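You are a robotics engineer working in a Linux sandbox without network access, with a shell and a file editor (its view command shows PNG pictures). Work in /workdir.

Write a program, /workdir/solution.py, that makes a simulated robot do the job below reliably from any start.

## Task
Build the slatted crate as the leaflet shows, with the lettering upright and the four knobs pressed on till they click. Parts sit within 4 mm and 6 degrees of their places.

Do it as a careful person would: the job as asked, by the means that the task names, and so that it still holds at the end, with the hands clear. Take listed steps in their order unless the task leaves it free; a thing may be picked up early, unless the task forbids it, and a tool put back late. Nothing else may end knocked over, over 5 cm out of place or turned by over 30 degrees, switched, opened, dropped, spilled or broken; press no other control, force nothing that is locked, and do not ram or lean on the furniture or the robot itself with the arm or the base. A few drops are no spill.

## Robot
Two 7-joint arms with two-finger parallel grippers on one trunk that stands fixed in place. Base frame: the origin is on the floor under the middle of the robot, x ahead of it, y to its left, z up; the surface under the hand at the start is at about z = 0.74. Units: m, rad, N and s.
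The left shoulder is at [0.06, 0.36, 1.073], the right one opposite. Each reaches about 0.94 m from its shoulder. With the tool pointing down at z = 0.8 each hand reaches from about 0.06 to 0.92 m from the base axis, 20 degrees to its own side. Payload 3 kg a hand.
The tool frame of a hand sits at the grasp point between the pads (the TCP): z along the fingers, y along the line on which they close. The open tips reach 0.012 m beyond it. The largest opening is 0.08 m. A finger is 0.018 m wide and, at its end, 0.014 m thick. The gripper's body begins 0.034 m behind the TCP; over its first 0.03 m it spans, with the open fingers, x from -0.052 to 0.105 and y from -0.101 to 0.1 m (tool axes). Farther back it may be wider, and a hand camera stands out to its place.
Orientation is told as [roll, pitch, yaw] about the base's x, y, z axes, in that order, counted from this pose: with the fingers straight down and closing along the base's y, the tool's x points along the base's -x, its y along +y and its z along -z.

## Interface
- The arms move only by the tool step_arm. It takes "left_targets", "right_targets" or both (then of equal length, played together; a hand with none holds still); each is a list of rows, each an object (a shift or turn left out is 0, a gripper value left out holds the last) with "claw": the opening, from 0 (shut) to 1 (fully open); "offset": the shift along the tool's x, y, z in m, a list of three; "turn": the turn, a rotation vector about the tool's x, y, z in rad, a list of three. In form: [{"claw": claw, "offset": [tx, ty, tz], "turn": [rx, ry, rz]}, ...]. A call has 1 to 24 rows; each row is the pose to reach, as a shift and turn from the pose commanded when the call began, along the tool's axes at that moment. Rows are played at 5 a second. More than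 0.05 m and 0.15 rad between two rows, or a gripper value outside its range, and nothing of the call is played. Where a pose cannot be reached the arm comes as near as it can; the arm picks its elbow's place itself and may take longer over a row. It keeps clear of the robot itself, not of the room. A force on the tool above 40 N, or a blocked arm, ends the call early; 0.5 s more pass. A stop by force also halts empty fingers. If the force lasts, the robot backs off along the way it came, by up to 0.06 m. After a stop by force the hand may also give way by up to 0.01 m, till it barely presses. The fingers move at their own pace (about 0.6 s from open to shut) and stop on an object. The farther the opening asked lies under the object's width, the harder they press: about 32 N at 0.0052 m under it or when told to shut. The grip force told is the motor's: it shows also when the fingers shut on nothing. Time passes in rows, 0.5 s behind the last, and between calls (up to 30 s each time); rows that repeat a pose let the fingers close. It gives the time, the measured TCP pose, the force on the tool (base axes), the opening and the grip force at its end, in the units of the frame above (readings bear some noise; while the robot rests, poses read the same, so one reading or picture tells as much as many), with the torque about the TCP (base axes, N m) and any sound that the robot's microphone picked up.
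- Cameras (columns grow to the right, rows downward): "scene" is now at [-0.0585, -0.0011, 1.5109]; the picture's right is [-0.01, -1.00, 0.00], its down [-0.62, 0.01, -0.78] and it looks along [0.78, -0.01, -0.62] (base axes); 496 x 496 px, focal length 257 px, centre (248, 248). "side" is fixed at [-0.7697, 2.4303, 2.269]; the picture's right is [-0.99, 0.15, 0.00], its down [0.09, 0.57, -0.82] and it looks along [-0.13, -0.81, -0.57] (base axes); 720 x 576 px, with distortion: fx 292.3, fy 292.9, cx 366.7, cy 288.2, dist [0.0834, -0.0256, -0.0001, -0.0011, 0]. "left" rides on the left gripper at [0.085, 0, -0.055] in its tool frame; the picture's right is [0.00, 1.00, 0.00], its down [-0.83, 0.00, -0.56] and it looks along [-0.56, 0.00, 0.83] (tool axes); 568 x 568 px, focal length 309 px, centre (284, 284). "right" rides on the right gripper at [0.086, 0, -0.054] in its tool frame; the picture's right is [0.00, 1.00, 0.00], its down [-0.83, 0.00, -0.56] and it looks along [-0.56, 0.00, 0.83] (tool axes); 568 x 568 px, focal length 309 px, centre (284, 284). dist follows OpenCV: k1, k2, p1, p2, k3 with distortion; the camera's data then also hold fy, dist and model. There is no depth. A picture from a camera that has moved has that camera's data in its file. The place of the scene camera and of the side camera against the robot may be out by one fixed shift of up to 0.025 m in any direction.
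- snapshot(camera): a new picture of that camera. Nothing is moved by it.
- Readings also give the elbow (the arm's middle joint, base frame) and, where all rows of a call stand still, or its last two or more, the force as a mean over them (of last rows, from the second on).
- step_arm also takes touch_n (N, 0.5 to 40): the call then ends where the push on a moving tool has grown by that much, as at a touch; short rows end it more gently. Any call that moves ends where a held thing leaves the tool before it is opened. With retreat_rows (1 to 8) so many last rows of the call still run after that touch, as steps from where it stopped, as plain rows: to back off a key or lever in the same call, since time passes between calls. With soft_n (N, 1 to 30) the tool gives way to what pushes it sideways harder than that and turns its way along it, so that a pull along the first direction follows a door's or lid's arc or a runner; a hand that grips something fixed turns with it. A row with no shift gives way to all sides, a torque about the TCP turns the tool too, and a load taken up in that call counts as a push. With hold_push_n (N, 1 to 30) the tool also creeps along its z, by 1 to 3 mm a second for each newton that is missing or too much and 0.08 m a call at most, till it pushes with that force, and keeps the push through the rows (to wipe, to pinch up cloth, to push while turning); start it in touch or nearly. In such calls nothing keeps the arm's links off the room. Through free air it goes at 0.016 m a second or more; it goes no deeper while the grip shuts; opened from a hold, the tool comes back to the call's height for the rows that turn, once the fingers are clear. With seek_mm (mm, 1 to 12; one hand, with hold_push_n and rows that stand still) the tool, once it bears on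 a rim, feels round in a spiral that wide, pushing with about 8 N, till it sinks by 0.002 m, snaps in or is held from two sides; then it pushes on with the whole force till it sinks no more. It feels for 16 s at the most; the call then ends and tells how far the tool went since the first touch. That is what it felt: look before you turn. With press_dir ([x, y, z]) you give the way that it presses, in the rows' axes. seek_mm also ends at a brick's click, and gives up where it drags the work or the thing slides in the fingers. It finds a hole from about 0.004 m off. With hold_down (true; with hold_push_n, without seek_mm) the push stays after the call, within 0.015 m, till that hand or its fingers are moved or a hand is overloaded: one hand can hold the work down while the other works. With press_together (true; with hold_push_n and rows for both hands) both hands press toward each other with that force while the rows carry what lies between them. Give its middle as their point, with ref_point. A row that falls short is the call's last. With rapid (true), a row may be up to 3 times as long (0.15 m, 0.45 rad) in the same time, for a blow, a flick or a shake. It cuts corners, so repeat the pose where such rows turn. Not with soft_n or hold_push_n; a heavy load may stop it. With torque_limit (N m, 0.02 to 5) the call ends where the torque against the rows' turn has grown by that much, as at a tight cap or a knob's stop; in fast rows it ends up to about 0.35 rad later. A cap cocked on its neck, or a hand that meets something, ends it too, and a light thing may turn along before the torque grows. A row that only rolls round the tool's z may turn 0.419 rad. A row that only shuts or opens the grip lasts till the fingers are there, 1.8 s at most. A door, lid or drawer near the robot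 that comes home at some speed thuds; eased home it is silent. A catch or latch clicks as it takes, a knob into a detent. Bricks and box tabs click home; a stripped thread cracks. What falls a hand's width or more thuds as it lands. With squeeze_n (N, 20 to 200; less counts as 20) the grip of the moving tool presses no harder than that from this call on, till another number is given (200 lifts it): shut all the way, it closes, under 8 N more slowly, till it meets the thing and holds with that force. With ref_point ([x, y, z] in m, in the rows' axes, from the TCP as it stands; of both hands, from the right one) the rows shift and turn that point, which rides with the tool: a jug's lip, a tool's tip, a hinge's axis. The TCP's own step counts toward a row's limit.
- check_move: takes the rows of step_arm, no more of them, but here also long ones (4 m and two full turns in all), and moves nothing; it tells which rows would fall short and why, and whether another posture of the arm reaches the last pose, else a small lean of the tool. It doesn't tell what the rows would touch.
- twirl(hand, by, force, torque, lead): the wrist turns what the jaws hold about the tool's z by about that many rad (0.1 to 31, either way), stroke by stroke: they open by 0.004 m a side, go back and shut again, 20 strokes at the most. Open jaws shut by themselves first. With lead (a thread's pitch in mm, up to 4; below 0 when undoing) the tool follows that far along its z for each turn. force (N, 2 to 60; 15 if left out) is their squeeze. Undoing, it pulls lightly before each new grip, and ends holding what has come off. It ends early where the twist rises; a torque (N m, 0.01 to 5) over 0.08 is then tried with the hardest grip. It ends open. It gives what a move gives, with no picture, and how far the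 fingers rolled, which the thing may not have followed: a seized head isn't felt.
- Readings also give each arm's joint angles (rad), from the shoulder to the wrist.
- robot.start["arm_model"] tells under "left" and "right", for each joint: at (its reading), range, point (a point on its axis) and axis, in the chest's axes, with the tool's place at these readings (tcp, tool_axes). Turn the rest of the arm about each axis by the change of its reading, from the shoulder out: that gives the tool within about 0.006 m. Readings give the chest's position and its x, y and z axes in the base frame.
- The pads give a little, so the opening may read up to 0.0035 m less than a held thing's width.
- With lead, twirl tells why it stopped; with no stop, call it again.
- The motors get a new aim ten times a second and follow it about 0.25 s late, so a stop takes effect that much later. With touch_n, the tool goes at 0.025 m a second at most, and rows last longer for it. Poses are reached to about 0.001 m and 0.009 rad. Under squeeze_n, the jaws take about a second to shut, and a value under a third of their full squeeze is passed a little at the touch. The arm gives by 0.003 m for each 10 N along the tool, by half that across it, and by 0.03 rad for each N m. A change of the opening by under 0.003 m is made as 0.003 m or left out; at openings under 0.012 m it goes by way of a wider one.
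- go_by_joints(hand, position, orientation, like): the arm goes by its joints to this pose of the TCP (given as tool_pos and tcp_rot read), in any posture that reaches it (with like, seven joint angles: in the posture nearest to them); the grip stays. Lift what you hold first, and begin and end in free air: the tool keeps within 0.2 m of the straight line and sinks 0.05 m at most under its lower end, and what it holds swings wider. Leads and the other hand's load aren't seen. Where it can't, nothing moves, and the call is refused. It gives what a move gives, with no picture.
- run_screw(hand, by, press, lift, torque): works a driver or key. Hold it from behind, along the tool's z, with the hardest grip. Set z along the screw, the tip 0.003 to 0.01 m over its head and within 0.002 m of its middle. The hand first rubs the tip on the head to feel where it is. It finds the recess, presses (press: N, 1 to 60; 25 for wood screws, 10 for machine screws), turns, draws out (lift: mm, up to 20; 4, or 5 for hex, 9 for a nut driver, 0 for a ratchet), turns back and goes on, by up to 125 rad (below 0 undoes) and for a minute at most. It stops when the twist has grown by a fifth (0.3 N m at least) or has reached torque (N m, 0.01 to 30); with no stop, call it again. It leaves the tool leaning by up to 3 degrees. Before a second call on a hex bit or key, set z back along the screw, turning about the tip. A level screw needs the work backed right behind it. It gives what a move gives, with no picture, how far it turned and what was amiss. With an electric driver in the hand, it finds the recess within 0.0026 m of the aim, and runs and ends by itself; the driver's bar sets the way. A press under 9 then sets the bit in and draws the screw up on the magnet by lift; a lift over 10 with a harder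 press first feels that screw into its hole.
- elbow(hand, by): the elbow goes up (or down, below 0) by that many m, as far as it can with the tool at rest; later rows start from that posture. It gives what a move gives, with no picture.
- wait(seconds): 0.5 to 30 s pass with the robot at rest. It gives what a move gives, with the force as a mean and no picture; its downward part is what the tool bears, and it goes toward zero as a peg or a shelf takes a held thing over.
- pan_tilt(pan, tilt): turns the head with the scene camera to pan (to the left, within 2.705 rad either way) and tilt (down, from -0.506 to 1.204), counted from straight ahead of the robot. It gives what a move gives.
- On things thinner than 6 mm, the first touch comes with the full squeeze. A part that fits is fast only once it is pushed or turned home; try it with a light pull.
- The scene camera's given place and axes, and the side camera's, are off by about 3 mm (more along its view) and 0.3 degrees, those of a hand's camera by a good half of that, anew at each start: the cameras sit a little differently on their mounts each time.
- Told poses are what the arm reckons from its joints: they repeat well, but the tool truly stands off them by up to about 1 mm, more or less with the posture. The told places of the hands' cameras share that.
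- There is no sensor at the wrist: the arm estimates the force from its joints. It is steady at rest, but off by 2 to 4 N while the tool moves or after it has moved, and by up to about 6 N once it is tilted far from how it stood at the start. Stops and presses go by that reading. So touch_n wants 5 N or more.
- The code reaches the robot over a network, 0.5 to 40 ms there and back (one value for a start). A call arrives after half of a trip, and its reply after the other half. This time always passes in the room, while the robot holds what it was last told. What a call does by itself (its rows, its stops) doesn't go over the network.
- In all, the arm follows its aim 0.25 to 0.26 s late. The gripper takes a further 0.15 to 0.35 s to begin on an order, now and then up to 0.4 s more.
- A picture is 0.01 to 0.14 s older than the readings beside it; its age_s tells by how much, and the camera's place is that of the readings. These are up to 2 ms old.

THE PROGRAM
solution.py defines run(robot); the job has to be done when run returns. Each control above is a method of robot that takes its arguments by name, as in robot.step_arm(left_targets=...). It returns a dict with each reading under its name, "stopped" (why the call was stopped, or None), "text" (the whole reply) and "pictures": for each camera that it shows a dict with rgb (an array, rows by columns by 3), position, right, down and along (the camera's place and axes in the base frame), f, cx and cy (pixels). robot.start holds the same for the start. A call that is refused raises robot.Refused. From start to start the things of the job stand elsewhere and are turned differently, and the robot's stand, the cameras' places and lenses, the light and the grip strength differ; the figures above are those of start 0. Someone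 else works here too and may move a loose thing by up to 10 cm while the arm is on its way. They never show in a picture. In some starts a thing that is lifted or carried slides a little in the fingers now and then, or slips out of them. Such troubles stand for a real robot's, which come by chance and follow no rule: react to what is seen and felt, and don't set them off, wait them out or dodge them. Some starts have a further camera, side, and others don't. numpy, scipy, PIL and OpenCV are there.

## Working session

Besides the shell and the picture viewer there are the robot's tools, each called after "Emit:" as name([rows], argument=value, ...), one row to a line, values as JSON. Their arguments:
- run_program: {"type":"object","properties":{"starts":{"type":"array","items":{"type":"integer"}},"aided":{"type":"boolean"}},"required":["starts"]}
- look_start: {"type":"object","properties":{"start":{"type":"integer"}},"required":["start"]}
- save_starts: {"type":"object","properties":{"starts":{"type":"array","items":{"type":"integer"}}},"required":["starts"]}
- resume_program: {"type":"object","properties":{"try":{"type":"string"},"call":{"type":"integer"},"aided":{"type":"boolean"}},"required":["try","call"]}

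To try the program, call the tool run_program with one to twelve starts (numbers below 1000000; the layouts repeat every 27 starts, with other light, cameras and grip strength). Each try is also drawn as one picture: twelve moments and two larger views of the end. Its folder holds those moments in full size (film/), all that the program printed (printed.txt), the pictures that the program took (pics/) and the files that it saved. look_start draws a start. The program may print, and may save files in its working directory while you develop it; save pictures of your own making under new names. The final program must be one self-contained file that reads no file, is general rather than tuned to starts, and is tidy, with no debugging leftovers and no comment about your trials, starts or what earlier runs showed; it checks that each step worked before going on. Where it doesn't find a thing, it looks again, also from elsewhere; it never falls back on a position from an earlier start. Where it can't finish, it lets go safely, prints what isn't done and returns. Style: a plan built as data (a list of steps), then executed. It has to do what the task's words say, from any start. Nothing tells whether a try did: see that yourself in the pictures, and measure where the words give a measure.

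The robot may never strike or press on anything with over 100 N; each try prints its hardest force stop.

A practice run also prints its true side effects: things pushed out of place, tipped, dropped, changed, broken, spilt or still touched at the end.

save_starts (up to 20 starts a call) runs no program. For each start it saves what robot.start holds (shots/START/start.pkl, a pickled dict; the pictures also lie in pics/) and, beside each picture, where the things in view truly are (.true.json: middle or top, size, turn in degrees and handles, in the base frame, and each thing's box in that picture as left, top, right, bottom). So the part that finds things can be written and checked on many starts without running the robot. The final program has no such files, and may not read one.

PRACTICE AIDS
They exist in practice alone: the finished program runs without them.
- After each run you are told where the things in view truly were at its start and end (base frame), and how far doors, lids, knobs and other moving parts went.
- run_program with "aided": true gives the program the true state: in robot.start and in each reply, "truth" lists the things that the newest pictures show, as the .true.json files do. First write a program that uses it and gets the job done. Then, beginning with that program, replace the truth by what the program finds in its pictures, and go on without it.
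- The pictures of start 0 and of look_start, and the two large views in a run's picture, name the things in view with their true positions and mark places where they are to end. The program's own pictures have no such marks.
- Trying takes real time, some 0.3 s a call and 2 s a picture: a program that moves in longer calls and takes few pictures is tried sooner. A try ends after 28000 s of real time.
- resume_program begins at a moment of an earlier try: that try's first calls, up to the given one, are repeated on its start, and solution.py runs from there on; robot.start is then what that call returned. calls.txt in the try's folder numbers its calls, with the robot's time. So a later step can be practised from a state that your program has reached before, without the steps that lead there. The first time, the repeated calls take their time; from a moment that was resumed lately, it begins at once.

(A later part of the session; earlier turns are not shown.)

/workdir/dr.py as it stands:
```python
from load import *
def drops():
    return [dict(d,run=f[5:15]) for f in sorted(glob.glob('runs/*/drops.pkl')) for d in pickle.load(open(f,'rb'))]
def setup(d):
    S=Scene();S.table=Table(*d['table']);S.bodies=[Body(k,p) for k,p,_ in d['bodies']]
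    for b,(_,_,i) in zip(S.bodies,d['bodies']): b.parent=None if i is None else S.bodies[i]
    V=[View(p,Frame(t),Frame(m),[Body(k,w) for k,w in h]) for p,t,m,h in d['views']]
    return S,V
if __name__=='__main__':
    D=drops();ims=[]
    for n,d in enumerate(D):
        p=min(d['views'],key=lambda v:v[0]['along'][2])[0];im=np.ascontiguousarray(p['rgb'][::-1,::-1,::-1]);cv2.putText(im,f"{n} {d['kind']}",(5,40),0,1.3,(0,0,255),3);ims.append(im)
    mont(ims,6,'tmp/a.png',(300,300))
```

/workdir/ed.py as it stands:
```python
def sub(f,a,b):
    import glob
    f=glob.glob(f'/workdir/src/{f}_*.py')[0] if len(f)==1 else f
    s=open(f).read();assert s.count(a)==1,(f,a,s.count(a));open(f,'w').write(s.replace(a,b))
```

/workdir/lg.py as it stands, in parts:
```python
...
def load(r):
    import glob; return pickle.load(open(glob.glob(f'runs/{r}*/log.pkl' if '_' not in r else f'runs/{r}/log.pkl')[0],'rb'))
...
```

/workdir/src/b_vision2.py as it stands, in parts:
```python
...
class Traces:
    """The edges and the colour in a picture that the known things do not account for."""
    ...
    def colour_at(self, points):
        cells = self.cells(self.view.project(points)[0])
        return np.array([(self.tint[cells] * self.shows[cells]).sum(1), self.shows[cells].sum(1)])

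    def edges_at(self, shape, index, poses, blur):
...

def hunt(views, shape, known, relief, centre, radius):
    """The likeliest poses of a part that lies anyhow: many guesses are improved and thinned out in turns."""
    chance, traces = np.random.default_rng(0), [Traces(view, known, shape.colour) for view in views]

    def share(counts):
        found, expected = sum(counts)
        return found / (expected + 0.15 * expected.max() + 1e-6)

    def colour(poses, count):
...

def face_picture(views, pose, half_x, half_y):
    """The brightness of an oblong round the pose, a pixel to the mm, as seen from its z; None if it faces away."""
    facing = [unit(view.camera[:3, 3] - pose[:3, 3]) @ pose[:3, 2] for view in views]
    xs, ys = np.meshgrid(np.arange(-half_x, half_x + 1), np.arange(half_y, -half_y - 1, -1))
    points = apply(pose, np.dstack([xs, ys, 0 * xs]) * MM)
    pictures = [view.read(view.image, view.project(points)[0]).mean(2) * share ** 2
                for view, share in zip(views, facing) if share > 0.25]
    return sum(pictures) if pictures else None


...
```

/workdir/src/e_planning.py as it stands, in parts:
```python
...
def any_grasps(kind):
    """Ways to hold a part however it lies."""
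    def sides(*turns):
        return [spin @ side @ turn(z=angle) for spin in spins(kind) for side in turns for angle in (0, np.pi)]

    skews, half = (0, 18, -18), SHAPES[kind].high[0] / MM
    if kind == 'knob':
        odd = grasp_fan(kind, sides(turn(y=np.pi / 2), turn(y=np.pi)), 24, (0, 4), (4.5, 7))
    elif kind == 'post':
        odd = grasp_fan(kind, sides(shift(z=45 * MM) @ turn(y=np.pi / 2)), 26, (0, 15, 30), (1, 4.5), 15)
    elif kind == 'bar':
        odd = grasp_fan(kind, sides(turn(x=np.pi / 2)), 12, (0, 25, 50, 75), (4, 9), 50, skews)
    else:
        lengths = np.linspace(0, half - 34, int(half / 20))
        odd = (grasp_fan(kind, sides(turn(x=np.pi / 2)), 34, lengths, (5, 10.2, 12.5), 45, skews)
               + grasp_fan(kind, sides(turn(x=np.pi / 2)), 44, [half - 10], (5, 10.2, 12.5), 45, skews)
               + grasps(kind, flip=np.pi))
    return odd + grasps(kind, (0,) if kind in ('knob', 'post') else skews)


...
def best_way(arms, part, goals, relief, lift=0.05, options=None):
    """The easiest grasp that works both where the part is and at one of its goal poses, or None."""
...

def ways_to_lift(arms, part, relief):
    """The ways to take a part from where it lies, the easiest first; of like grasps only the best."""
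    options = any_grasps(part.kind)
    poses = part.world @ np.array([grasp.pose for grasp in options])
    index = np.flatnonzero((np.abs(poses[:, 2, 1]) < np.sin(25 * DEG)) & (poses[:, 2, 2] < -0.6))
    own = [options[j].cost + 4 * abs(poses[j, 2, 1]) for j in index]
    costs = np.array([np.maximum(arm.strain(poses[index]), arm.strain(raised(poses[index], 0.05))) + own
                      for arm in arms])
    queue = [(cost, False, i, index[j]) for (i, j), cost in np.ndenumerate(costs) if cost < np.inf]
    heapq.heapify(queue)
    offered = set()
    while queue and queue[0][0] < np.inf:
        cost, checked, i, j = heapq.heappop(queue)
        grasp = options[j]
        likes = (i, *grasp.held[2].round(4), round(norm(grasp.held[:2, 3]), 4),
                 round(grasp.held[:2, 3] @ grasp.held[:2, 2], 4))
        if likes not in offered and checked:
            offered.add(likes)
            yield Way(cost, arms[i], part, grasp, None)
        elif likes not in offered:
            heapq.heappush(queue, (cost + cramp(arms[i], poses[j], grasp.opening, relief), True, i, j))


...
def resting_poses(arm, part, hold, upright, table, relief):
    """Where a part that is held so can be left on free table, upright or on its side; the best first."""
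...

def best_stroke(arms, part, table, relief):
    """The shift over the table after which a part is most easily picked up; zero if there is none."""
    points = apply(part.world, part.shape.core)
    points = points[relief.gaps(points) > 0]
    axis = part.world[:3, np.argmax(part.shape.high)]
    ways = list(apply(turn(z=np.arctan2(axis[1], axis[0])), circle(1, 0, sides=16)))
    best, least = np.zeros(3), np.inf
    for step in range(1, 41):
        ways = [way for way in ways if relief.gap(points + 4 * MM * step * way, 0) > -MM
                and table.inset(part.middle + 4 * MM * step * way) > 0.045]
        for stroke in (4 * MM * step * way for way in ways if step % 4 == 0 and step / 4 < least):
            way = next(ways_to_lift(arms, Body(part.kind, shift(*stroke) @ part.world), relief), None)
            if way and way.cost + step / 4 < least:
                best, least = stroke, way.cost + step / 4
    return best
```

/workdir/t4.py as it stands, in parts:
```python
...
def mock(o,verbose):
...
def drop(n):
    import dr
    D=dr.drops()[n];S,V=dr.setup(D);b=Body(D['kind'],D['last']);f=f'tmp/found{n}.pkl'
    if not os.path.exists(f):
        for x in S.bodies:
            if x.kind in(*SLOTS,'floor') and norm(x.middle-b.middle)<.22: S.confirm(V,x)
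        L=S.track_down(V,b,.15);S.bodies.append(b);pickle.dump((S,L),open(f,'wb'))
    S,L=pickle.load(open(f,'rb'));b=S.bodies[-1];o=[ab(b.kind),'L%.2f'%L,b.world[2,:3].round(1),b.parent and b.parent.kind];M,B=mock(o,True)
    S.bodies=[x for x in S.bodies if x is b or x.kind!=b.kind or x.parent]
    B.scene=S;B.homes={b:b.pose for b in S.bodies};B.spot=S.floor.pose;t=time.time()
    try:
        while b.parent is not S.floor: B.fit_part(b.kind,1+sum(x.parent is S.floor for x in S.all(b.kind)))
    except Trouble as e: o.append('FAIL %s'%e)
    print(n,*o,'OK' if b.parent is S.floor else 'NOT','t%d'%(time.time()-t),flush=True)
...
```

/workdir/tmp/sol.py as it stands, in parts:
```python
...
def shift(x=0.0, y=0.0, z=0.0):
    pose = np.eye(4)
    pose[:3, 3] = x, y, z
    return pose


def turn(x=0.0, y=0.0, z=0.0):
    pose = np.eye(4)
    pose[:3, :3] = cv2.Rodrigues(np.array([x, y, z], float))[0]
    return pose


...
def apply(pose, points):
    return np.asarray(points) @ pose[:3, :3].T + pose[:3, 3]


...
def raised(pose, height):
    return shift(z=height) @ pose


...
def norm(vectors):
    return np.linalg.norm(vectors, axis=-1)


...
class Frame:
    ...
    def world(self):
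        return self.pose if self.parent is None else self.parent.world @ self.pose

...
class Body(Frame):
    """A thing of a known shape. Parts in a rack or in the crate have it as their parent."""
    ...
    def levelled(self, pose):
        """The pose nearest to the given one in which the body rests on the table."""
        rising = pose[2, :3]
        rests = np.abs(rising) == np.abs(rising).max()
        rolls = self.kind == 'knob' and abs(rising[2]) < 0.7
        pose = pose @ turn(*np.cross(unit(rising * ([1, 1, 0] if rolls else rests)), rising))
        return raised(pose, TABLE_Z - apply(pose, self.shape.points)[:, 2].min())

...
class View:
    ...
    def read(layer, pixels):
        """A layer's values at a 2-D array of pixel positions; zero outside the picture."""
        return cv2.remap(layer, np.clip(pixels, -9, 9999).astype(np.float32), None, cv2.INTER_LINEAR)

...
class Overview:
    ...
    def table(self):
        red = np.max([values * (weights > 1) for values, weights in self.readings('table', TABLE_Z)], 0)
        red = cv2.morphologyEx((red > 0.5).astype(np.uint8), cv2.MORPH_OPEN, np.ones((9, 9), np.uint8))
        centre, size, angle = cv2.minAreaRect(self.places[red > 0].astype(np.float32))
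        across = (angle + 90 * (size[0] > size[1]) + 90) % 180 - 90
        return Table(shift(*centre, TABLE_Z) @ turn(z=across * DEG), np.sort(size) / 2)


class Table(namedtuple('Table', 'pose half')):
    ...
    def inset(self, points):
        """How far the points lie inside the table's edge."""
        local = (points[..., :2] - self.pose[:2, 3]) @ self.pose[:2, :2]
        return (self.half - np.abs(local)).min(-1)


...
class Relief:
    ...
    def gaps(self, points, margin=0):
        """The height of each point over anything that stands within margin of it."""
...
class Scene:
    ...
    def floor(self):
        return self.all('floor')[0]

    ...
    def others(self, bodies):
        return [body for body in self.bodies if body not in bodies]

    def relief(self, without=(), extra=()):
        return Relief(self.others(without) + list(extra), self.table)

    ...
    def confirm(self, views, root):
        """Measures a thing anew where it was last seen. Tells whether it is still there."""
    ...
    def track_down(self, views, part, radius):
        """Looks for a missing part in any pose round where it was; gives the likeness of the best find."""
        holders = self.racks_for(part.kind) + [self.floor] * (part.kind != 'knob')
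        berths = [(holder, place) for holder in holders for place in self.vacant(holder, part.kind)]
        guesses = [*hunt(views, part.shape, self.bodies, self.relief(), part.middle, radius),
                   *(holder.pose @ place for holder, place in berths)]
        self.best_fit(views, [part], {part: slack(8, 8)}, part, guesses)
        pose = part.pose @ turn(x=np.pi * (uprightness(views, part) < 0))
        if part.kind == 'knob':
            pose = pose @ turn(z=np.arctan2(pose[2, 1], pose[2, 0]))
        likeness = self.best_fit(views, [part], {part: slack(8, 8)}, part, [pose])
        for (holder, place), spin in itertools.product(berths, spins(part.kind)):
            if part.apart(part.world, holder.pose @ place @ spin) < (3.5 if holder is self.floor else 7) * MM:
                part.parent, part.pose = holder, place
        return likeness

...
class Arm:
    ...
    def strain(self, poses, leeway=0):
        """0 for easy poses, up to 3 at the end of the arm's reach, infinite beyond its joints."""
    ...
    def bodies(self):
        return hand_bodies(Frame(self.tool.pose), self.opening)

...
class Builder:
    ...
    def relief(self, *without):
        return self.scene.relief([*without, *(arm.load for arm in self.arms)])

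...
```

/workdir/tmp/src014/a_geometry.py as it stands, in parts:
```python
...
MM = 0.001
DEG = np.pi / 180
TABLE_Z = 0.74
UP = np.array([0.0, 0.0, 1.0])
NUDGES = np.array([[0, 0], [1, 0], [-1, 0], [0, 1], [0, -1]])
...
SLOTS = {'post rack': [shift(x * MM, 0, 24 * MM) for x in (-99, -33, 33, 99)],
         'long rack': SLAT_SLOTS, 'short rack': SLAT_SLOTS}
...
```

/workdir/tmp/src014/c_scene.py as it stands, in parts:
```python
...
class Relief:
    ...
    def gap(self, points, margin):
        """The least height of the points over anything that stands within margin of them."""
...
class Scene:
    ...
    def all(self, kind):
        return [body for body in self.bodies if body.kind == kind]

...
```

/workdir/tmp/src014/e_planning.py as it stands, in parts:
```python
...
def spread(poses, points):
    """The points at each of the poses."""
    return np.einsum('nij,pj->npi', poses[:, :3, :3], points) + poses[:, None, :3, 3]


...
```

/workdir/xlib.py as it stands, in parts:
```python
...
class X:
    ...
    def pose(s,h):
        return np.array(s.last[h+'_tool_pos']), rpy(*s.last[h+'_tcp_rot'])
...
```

View /workdir/tmp/a.png

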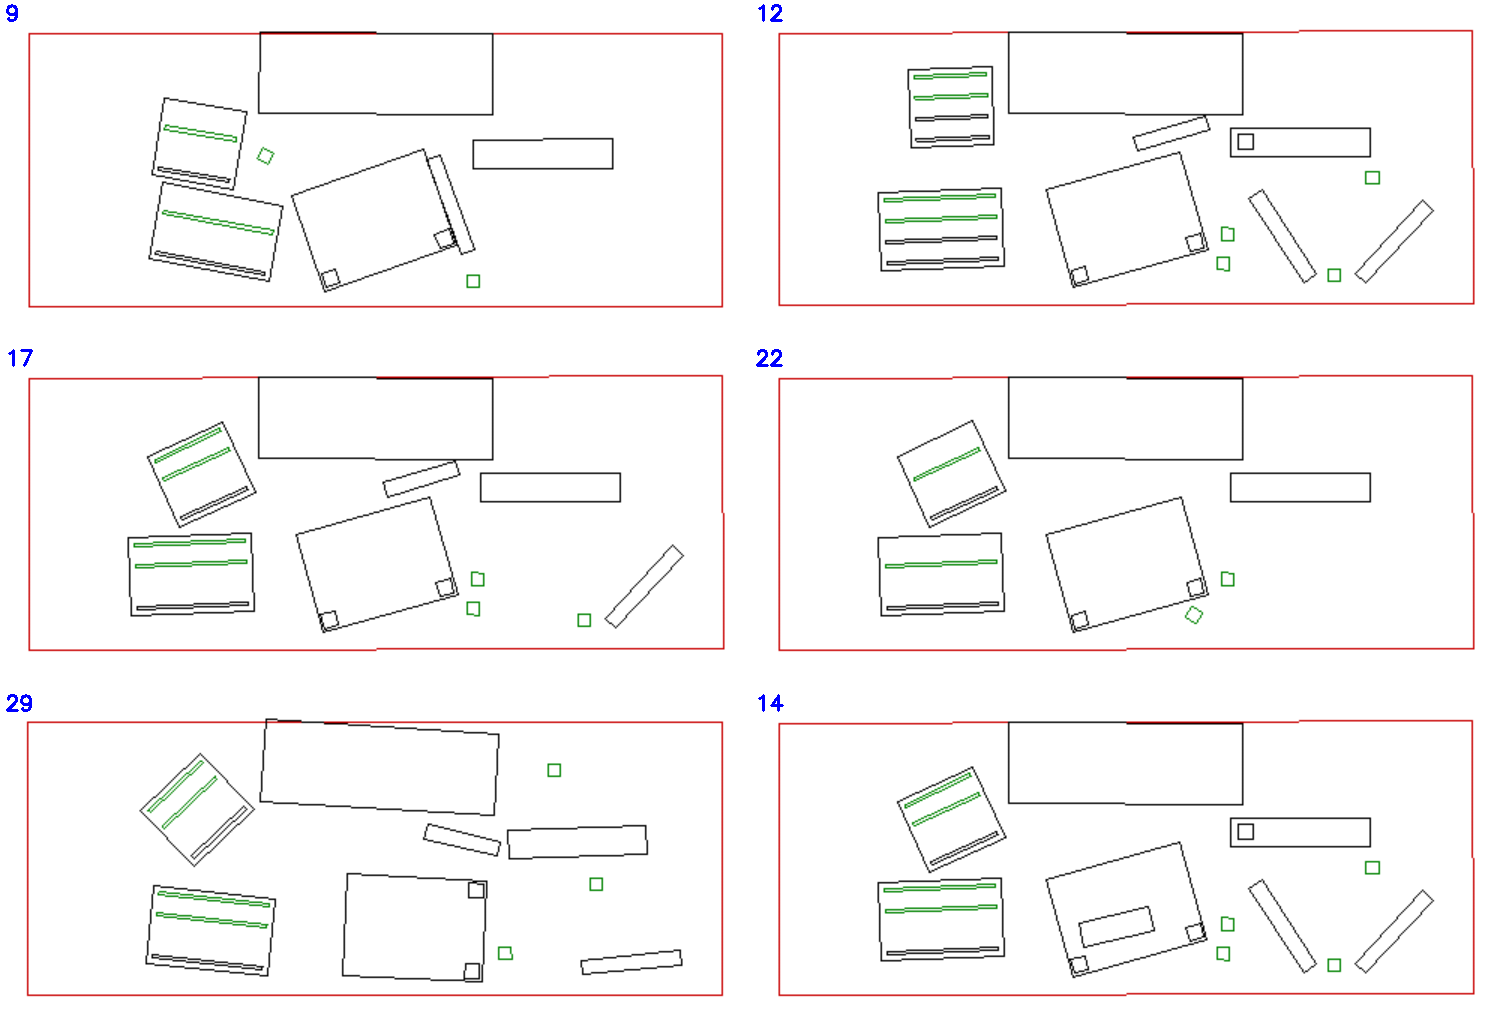

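```bash
cd /workdir && python - <<'E'
from ed import sub
s=open('src/e_planning.py').read()
s=s[:s.index('def best_stroke(')]+'''def best_stroke(arms, part, table, relief):
    """The first straight stretch of the shortest way to a spot where a lying part is easily picked up."""
    points = apply(part.world, part.shape.core)
    points = points[relief.gaps(points) > 0]
    axis = part.world[:3, np.argmax(part.shape.high)]
    grid = turn(z=np.arctan2(axis[1], axis[0]))[:3, :2] * 6 * MM
    easy = [grasp for grasp in level_grasps(part) if grasp.opening > grasp.width + 15 * MM]
    easy = sorted(easy, key=lambda grasp: grasp.cost)
    easy = [grasp for grasp in easy if apply(part.world, grasp.pose[:3, 3])[2] > TABLE_Z + 13 * MM][:24]

    @lru_cache(maxsize=None)
    def free(*cell):
        return (relief.gap(points + grid @ cell, 0) > -MM
                and table.inset(part.middle + grid @ cell) > min(0.045, table.inset(part.middle) - MM))

    queue, paths = [(0, 0)], {(0, 0): []}
    for cell in queue:
        there = Body(part.kind, shift(*grid @ cell) @ part.world)
        if any(cell) and not any(np.mod(cell, 3)) and best_way(arms, there, [there.pose], relief, options=easy):
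            straight = [end for end in paths[cell][:10]
                        if all(free(*step) for step in np.linspace((0, 0), end, 10).round())]
            return grid @ straight[-1]
        for step in map(tuple, cell + NUDGES):
            if step not in paths and len(paths[cell]) < 90 and free(*step):
                paths[step] = paths[cell] + [step]
                queue.append(step)
    return np.zeros(3)
'''
s=s.replace('''def ways_to_lift(arms, part, relief):
    """The ways to take a part from where it lies, the easiest first; of like grasps only the best."""
    options = any_grasps(part.kind)
    poses = part.world @ np.array([grasp.pose for grasp in options])
    index = np.flatnonzero((np.abs(poses[:, 2, 1]) < np.sin(25 * DEG)) & (poses[:, 2, 2] < -0.6))
    own = [options[j].cost + 4 * abs(poses[j, 2, 1]) for j in index]
    costs = np.array([np.maximum(arm.strain(poses[index]), arm.strain(raised(poses[index], 0.05))) + own
                      for arm in arms])
    queue = [(cost, False, i, index[j]) for (i, j), cost in np.ndenumerate(costs) if cost < np.inf]
''','''def level_grasps(part):
    """The grasps that come from above, with both fingers at about the same height, as the part lies."""
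    up = part.world[2, :3]
    return [grasp for grasp in any_grasps(part.kind)
            if up @ grasp.pose[:3, 2] < -0.6 and abs(up @ grasp.pose[:3, 1]) < np.sin(28 * DEG)]


def ways_to_lift(arms, part, relief):
    """The ways to take a part from where it lies, the easiest first; of like grasps only the best."""
    options = level_grasps(part)
    poses = part.world @ np.reshape([grasp.pose for grasp in options], (-1, 4, 4))
    own = 4 * np.abs(poses[:, 2, 1]) + [grasp.cost for grasp in options]
    costs = np.array([np.maximum(arm.strain(poses), arm.strain(raised(poses, 0.05))) + own for arm in arms])
    queue = [(cost, False, i, j) for (i, j), cost in np.ndenumerate(costs) if cost < np.inf]
''')
s=s.replace("26, (0, 15, 30), (1, 4.5), 15)","26, (0, 15, 30), (1, 4.5), 15, skews)")
open('src/e_planning.py','w').write(s)
s=open('src/b_vision2.py').read()
a,b=s.index('def hunt('),s.index('def face_picture')
s=s[:a]+'''class Hunt:
    """Finds a part that lies anyhow: many guesses are improved and thinned out in turns."""

    def __init__(self, views, shape, known):
        self.shape, self.traces = shape, [Traces(view, known, shape.colour) for view in views]
        self.chance = np.random.default_rng(0)

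    @staticmethod
    def share(counts):
        found, expected = sum(counts)
        return found / (expected + 0.15 * expected.max() + 1e-6)

    def colour(self, poses, count):
        points = spread(poses, self.shape.core[np.linspace(0, len(self.shape.core) - 1, count).astype(int)])
        return self.share(trace.colour_at(points) for trace in self.traces)

    def score(self, poses, count=140, blur=1.5):
        index = np.linspace(0, len(self.shape.points) - 1, count).astype(int)
        return self.colour(poses, count // 2) * self.share(trace.edges_at(self.shape, index, poses, blur)
                                                           for trace in self.traces)

    def jolted(self, poses, size):
        extent = (self.shape.high - self.shape.low) ** 2
        jolts = self.chance.normal(0, size, (len(poses), 6)) * (self.chance.random((len(poses), 6)) < 0.5)
        change = np.tile(np.eye(4), (len(poses), 1, 1))
        change[:, :3, :3] = Rotation.from_rotvec(2.5 * jolts[:, 3:] / np.sqrt(extent.sum() - extent)).as_matrix()
        change[:, :3, 3] = jolts[:, :3] * (1 + 2 * (extent > 0.01))
        return poses @ shift(*self.shape.middle) @ change @ shift(*-self.shape.middle)

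    def strewn(self, relief, centre, radius, count=200000):
        """Poses round the centre, each about on top of what stands there."""
        shape, chance = self.shape, self.chance
        turns = (Rotation.from_rotvec(chance.uniform(0, 2 * np.pi, (count, 1)) * UP)
                 * Rotation.create_group('O')[chance.integers(24, size=count)])
        poses = np.tile(shift(*centre), (count, 1, 1))
        poses[:, :3, :3] = turns.as_matrix()
        poses[:, :2, 3] += chance.normal(0, radius / 2, (count, 2))
        poses = self.jolted(poses @ shift(*-shape.middle), 12 * MM)
        poses[:, 2, 3] -= np.quantile(relief.gaps(spread(poses, chance.choice(shape.core, 12))), 0.1, 1)
        return poses[(np.abs(poses[:, 2, :3]) @ (shape.high - shape.low) < 0.14) & (poses[:, 2, 3] < TABLE_Z + 0.2)]

    def best(self, poses):
        poses = poses[np.argsort(-self.colour(poses, 8))[:20000]]
        for blur, keep, points in ((6, 2500, 40), (4, 600, 60), (2.5, 150, 90), (1.5, 50, 140)):
            scores = self.score(poses, points, blur)
            order = np.argsort(-scores)
            bins = np.c_[poses[order, :3, 3] / 0.01, np.abs(poses[order, 2, :3]) * 4].round()
            order = order[np.sort(np.unique(bins, axis=0, return_index=True)[1])[:keep]]
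            poses, scores = poses[order], scores[order]
            for _ in range(int(60 / blur)):
                trials = self.jolted(poses, 0.8 * blur * MM)
                gains = self.score(trials, points, blur)
                poses[gains > scores], scores = trials[gains > scores], np.maximum(gains, scores)
        return poses[np.argsort(-scores)[:6]]


'''+s[b:]
open('src/b_vision2.py','w').write(s)
sub('c','''        guesses = [*hunt(views, part.shape, self.bodies, self.relief(), part.middle, radius),
                   *(holder.pose @ place for holder, place in berths)]
''','''        hunt = Hunt(views, part.shape, self.bodies)
        guesses = [*hunt.best(hunt.strewn(self.relief(), part.middle, radius)),
                   *(holder.pose @ place for holder, place in berths)]
''')
sub('c','''[pose])
        for (holder''','''[pose])
        self.dbg = hunt.score(part.pose[None])
        for (holder''')
sub('/workdir/t4.py',"'L%.2f'%L,","'L%.2f'%L,S.dbg,")
E
rm tmp/found*; python - <<'E'
from t4 import *
import dr
o=[]
for n,D in enumerate(dr.drops()):
    S,V=dr.setup(D);b=Body(D['kind'],D['last'])
    if n%12==0: extra=[]
    S.bodies+=extra
    for x in S.bodies:
        if x.kind in(*SLOTS,'floor') and norm(x.middle-b.middle)<.22: S.confirm(V,x)
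    L=S.track_down(V,b,.15);S.bodies=S.others(extra)+[b];pickle.dump((S,L),open(f'tmp/found{n}.pkl','wb'));extra.append(Body(b.kind,b.world))
    o.append('%d:%.2f/%.2f'%(n,L,S.dbg[0]))
print(*o)
S,L=pickle.load(open('tmp/found7.pkl','rb'));b=S.bodies[-1];M,B=mock([],0);B.scene=S;B.spot=S.floor.pose
b.pose=b.levelled(b.pose);b.pose[:2,3]=.66,-.3
r=B.relief(b);W=list(ways_to_lift(B.arms,b,r));print(len(W),sorted({(w.arm.name,round(w.grasp.held[2,2],2),round(w.grasp.held[2,0],2)) for w in W if w.grasp.held[2,2]<-.3}))
for w in W:
    if w.grasp.held[2,2]<-.4: P=resting_poses(w.arm,b,w.grasp.held,True,S.table,r);print(len(P),end=' ')
E
```

```text
0:0.81/0.30 1:0.97/0.52 2:0.94/0.53 3:0.69/0.44 4:0.79/0.44 5:0.82/0.35 6:0.79/0.47 7:0.90/0.22 8:0.96/0.54 9:0.83/0.28 10:0.58/0.37 11:0.92/0.34 12:0.87/0.36 13:0.95/0.24 14:0.53/0.24 15:0.88/0.56 16:0.77/0.45 17:0.90/0.49 18:0.80/0.54 19:0.74/0.35 20:0.95/0.63 21:0.72/0.46 22:0.61/0.37 23:0.90/0.29 24:0.85/0.40 25:0.94/0.49 26:0.83/0.54 27:0.73/0.38 28:0.88/0.54 29:0.92/0.35 30:0.83/0.56 31:0.72/0.45 32:0.93/0.41 33:0.64/0.35 34:0.89/0.26 35:0.93/0.45
14 [('right', np.float64(-1.0), np.float64(0.0)), ('right', np.float64(-0.98), np.float64(-0.17)), ('right', np.float64(-0.98), np.float64(0.17)), ('right', np.float64(-0.95), np.float64(-0.31)), ('right', np.float64(-0.95), np.float64(0.31)), ('right', np.float64(-0.9), np.float64(-0.44)), ('right', np.float64(-0.9), np.float64(0.44)), ('right', np.float64(-0.82), np.float64(0.57)), ('right', np.float64(-0.71), np.float64(0.71))]
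1111 1112 1098 1111 1138 1122 1117 1102 1141 1123 1130 1106 1049 973 
```

```bash
cd /workdir && ls && wc -l src/* && cat mk.sh && cat src/a_geometry.py
```

```text
__pycache__
dbg.py
dr.py
dry.sh
dryd.sh
ed.py
h.sh
lay.py
lg.py
load.py
mk.sh
mont.py
pics
rp.py
runs
short.py
shots
solution.py
src
start0
t1.py
t10.py
t11.py
t12.py
t2.py
t3.py
t4.py
t5.py
t6.py
t7.py
t8.py
t9.py
tmp
truths.py
xlib.py
  328 src/a_geometry.py
  287 src/b_vision.py
  131 src/b_vision2.py
  187 src/c_scene.py
  126 src/d_arm.py
  411 src/e_planning.py
  483 src/f_skills.py
   40 src/g_plan.py
   34 src/z_debug.py
 2027 total
#!/bin/sh
cd /workdir; if [ "$1" = final ]; then cat src/[a-y]_*.py > solution.py; else cat src/[a-z]_*.py > solution.py; fi; python -m py_compile solution.py && wc -l solution.py
"""Build the slatted crate: posts, plain slats, green slats, carrying bars, knobs.

Parts are found by colour in the hand cameras' pictures and measured by fitting their edges.
The job is a list of steps (see make_plan); each step is checked by touch and sight.
"""
import heapq
import itertools
from collections import namedtuple
from contextlib import suppress
from functools import lru_cache, partial

import cv2
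import numpy as np
from scipy.spatial import cKDTree
from scipy.spatial.transform import Rotation

MM = 0.001
DEG = np.pi / 180
TABLE_Z = 0.74
UP = np.array([0.0, 0.0, 1.0])
NUDGES = np.array([[0, 0], [1, 0], [-1, 0], [0, 1], [0, -1]])


class Trouble(Exception):
    """A step did not go as it should."""


class OutOfReach(Trouble):
    """A hand cannot get where it should."""


class Dropped(Trouble):
    """A hand has lost its load."""


# ---------------------------------------------------------------- poses

def shift(x=0.0, y=0.0, z=0.0):
    pose = np.eye(4)
    pose[:3, 3] = x, y, z
    return pose


def turn(x=0.0, y=0.0, z=0.0):
    pose = np.eye(4)
    pose[:3, :3] = cv2.Rodrigues(np.array([x, y, z], float))[0]
    return pose


def inv(pose):
    out = np.eye(4)
    out[:3, :3] = pose[:3, :3].T
    out[:3, 3] = -pose[:3, 3] @ pose[:3, :3]
    return out


def apply(pose, points):
    return np.asarray(points) @ pose[:3, :3].T + pose[:3, 3]


def spread(poses, points):
    """The points at each of the poses."""
    return points @ poses[:, :3, :3].transpose(0, 2, 1) + poses[:, None, :3, 3]


def from_twist(twist):
    return shift(*twist[:3]) @ turn(*twist[3:])


def to_twist(pose):
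    return np.r_[pose[:3, 3], Rotation.from_matrix(pose[:3, :3]).as_rotvec()]


def between(a, b, share):
    """The pose that share of the way from a to b."""
    return a @ from_twist(to_twist(inv(a) @ b) * share)


def raised(pose, height):
    return shift(z=height) @ pose


def yaw_of(pose):
    return np.arctan2(pose[1, 0], pose[0, 0])


def wrap(angle):
    return (angle + np.pi) % (2 * np.pi) - np.pi


def norm(vectors):
    return np.linalg.norm(vectors, axis=-1)


def unit(vectors):
    return vectors / np.maximum(norm(vectors), 1e-12)[..., None]


def ramp(value, low, high):
    return np.clip((value - low) / (high - low), 0, 1)


class Frame:
    """A pose, told in the frame that carries it (the base frame if there is none)."""

    def __init__(self, pose, parent=None):
        self.pose, self.parent = pose, parent

    @property
    def world(self):
        return self.pose if self.parent is None else self.parent.world @ self.pose

    def chain(self):
        return [self] + (self.parent.chain() if self.parent else [])

    def attach(self, parent):
        world = self.world
        self.parent, self.pose = parent, world if parent is None else inv(parent.world) @ world


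# ---------------------------------------------------------------- shapes (given in mm)

class Shape:
    """Points along a thing's edges, to match with pictures, and boxes that make up its bulk."""

    def __init__(self, colour, edges, boxes, spacing=3.0):
        self.colour = colour
        self.boxes = np.array(boxes, float).reshape(-1, 3, 2).transpose(0, 2, 1) * MM
        rows = []
        for a, b, normal_a, normal_b in edges:
            count = max(1, int(norm(b - a) / spacing))
            for share in (np.arange(count) + 0.5) / count:
                rows.append([(a + (b - a) * share) * MM, (b - a) / count * MM, normal_a, normal_b])
        self.points, self.steps, self.normal_a, self.normal_b = np.reshape(rows, (-1, 4, 3)).transpose(1, 0, 2)
        self.sharp = (self.normal_a * self.normal_b).sum(1) < np.cos(40 * DEG)
        self.skin = np.vstack([self.box_skin(low, high, 2 * spacing * MM) for low, high in self.boxes])
        self.core = np.vstack([self.box_skin(low + 1.5 * MM, high - 1.5 * MM, 2 * spacing * MM)
                               for low, high in self.boxes])
        self.low, self.high = self.skin.min(0), self.skin.max(0)
        self.middle = (self.low + self.high) / 2
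        self.corners = np.array(list(itertools.product(*zip(self.low, self.high))))

    @staticmethod
    def box_skin(low, high, spacing):
        axes = [np.linspace(a, b, int(np.ceil((b - a) / spacing)) + 1) for a, b in zip(low, high)]
        grid = np.stack(np.meshgrid(*axes), -1).reshape(-1, 3)
        return grid[(np.isclose(grid, low) | np.isclose(grid, high)).any(1)]


def oblong(x0, x1, y0, y1, z):
    return np.array([[x0, y0, z], [x1, y0, z], [x1, y1, z], [x0, y1, z]], float)


def square(half, z, x=0.0, y=0.0):
    return oblong(x - half, x + half, y - half, y + half, z)


def circle(radius, z, x=0.0, sides=20):
    angle = np.arange(sides) * 2 * np.pi / sides
    return np.c_[x + radius * np.cos(angle), radius * np.sin(angle), np.full(sides, float(z))]


def solid(*rings):
    """Edges (ends and the normals of both faces) of the solid through these anticlockwise rings."""
    axis = unit(rings[-1].mean(0) - rings[0].mean(0))
    count = len(rings[0])
    walls = [unit(np.cross(np.roll(a, -1, 0) - a, b - a)) for a, b in zip(rings, rings[1:])]
    faces = [[-axis] * count] + walls + [[axis] * count]
    edges = []
    for level, ring in enumerate(rings):
        for i in range(count):
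            edges.append((ring[i], ring[(i + 1) % count], faces[level][i], faces[level + 1][i]))
            if level < len(walls):
                edges.append((ring[i], rings[level + 1][i], walls[level][i - 1], walls[level][i]))
    return edges


def rim(ring, facing=UP):
    """Edges of a hole in a face; they show whenever that face does."""
    return [(a, b, facing, -facing) for a, b in zip(ring, np.roll(ring, -1, 0))]


def block(x0, x1, y0, y1, z0, z1):
    return solid(oblong(x0, x1, y0, y1, z0), oblong(x0, x1, y0, y1, z1))


CORNERS = [(x, y) for x in (-108, 108) for y in (-73, 73)]
SLAT_SLOTS = [shift(0, y * MM, 26 * MM) for y in (-57, -19, 19, 57)]
SLOTS = {'post rack': [shift(x * MM, 0, 24 * MM) for x in (-99, -33, 33, 99)],
         'long rack': SLAT_SLOTS, 'short rack': SLAT_SLOTS}


def floor_shape():
    bulk = (-126, 126, -91, 91, 0, 24)
    edges = block(*bulk)
    for x, y in CORNERS:
        edges += rim(square(8.3, 24, x, y))
    for y in (-52.5, -17.5, 17.5, 52.5):
        edges += [(np.array([-90, y + side * 2, 24]), np.array([90, y + side * 2, 24]), UP, np.array([0, -side, 0]))
                  for side in (-1, 1)]
    return Shape('light', edges, [bulk])


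def post_shape():
    edges = solid(square(6, -21), square(8, -18), square(8, 0))
    edges += solid(circle(5, 89), circle(5, 110.5), circle(3.3, 113))
    boxes = [(-7.5, 7.5, -7.5, 7.5, -21, 0), (-7, 7, -7, 7, 0, 88), (-4.5, 4.5, -4.5, 4.5, 88, 113)]
    for x, y in itertools.product((-8.25, 8.25), repeat=2):
        edges += solid(square(4.75, 0, x, y), square(4.75, 86, x, y), square(3.55, 89, x, y))
        boxes.append((x - 4.75, x + 4.75, y - 4.75, y + 4.75, 0, 88))
    return Shape('light', edges, boxes)


def slat_shape(colour, half):
    quarter = [(half, 20), (half - 1.2, 22), (half - 19.5, 22), (half - 24, 17)]
    upper = quarter + [(-x, z) for x, z in quarter[::-1]]
    outline = upper + [(-x, -z) for x, z in upper]
    edges = solid(*[np.array([(x, y, z) for x, z in outline], float) for y in (3, -3)])
    return Shape(colour, edges, [(-half, half, -3, 3, -17, 17), (-half, 20 - half, -3, 3, -22, 22),
                                 (half - 20, half, -3, 3, -22, 22)])


def bar_shape():
    bulk = (-90, 90, -13, 13, -6, 6)
    edges = block(*bulk)
    for x, side in itertools.product((-73, 73), (-1, 1)):
        edges += rim(circle(5.9, 6 * side, x), side * UP)
    return Shape('wood', edges, [bulk])


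def knob_shape():
    edges = solid(*[circle(radius, z, sides=28) for radius, z in ((12, -10.5), (12, 8), (11.5, 9.1), (10, 10.1))])
    edges += rim(circle(5.3, -10.5), -UP)
    return Shape('green', edges, [(-11, 11, -5, 5, -10.5, 10), (-5, 5, -11, 11, -10.5, 10),
                                  (-8.5, 8.5, -8.5, 8.5, -10.5, 10)], spacing=2.0)


def rack_shape(kind, half_x, half_y, height, slot_x, slot_y):
    bulk = (-half_x, half_x, -half_y, half_y, 0, height)
    edges = block(*bulk)
    for x, y in (slot[:2, 3] / MM for slot in SLOTS[kind]):
        edges += rim(oblong(x - slot_x, x + slot_x, y - slot_y, y + slot_y, height))
    return Shape('wood', edges, [bulk])


def leaflet_shape():
    """A board that leans back on its stand; the origin is in the middle of its lower edge."""
    steps = [(8.75 * i + 4, 150, -210, 210, 24 * i, 24 * (i + 1)) for i in range(12)]
    face = np.array([[0, 210, 2], [0, -210, 2], [104, -210, 286], [104, 210, 286]], float)
    return Shape('white', rim(face, np.array([-0.94, 0, 0.34])), steps, spacing=8.0)


SHAPES = {
    'floor': floor_shape(), 'post': post_shape(), 'bar': bar_shape(), 'knob': knob_shape(),
    'long plain slat': slat_shape('light', 100), 'long green slat': slat_shape('green', 100),
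    'short plain slat': slat_shape('light', 65), 'short green slat': slat_shape('green', 65),
    'post rack': rack_shape('post rack', 125, 26, 24, 9, 9),
    'long rack': rack_shape('long rack', 110, 70, 16, 101.5, 3.5),
    'short rack': rack_shape('short rack', 75, 70, 16, 66.5, 3.5), 'leaflet': leaflet_shape(),
    'leaflet edge': Shape('white', [], [(0, 30, -210, 210, -1, 3)], spacing=8.0),
    'finger': Shape('white', [], [(-9, 9, 0, 15, -7, 12), (-10, 10, 9, 21, -15, -7), (-11, 11, 12, 27, -34, -15)]),
    'palm': Shape('white', [], [(-19, 19, -101, 101, -60, -34), (-28, 28, -101, 101, -105, -60),
                                (-52, -18, -17, 17, -83, -43), (-44, 44, -90, 90, -150, -105),
                                (-46, 46, -46, 46, -285, -150)], spacing=5.0),
    'camera': Shape('white', [], [(75, 111, -13, 13, -84, -48), (55, 80, -6, 6, -88, -68),
                                  (28, 55, -6, 6, -100, -79)]),
}


class Body(Frame):
    """A thing of a known shape. Parts in a rack or in the crate have it as their parent."""

    def __init__(self, kind, pose, parent=None):
        super().__init__(pose, parent)
        self.kind = kind

    @property
    def shape(self):
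        return SHAPES[self.kind]

    @property
    def middle(self):
        return apply(self.world, self.shape.middle)

    @property
    def skin(self):
        return apply(self.world, self.shape.skin)

    def levelled(self, pose):
        """The pose nearest to the given one in which the body rests on the table."""
        rising = pose[2, :3]
        rests = np.abs(rising) == np.abs(rising).max()
        rolls = self.kind == 'knob' and abs(rising[2]) < 0.7
        pose = pose @ turn(*np.cross(unit(rising * ([1, 1, 0] if rolls else rests)), rising))
        return raised(pose, TABLE_Z - apply(pose, self.shape.points)[:, 2].min())

    def apart(self, a, b):
        """How far the body's corners lie apart at two poses."""
        return norm(apply(a, self.shape.corners) - apply(b, self.shape.corners)).max()


def spins(kind):
    """The turns about its upright that leave a part as it was."""
    count = {'post': 4, 'knob': 12}.get(kind, 2)
    return [turn(z=2 * np.pi * i / count) for i in range(count)]


def crate_places(spots, height, yaw=0.0):
    return [shift(x * MM, y * MM, height * MM) @ turn(z=yaw) for x, y in spots]


LONG_SIDES, SHORT_SIDES = [(0, -73), (0, 73)], [(-108, 0), (108, 0)]
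# The parts in the leaflet's order, with their poses on the crate's floor.
PLACES = {
    'post': crate_places(CORNERS, 24),
    'long plain slat': crate_places(LONG_SIDES, 46), 'short plain slat': crate_places(SHORT_SIDES, 46, np.pi / 2),
    'long green slat': crate_places(LONG_SIDES, 90), 'short green slat': crate_places(SHORT_SIDES, 90, np.pi / 2),
    'bar': crate_places(SHORT_SIDES, 119, np.pi / 2), 'knob': crate_places(CORNERS, 135.5),
}


def as_delivered(kind):
    """A thing as it stands on the table, followed by what it holds."""
    thing = Body(kind, shift(z=TABLE_Z - SHAPES[kind].low[2]))
    if kind == 'post rack':
        return [thing] + [Body('post', slot, thing) for slot in SLOTS[kind]]
    kinds = [kind.replace('rack', colour + ' slat') for colour in ('plain', 'plain', 'green', 'green')]
    return [thing] + [Body(slat, slot, thing) for slat, slot in zip(kinds, SLOTS.get(kind, []))]
```

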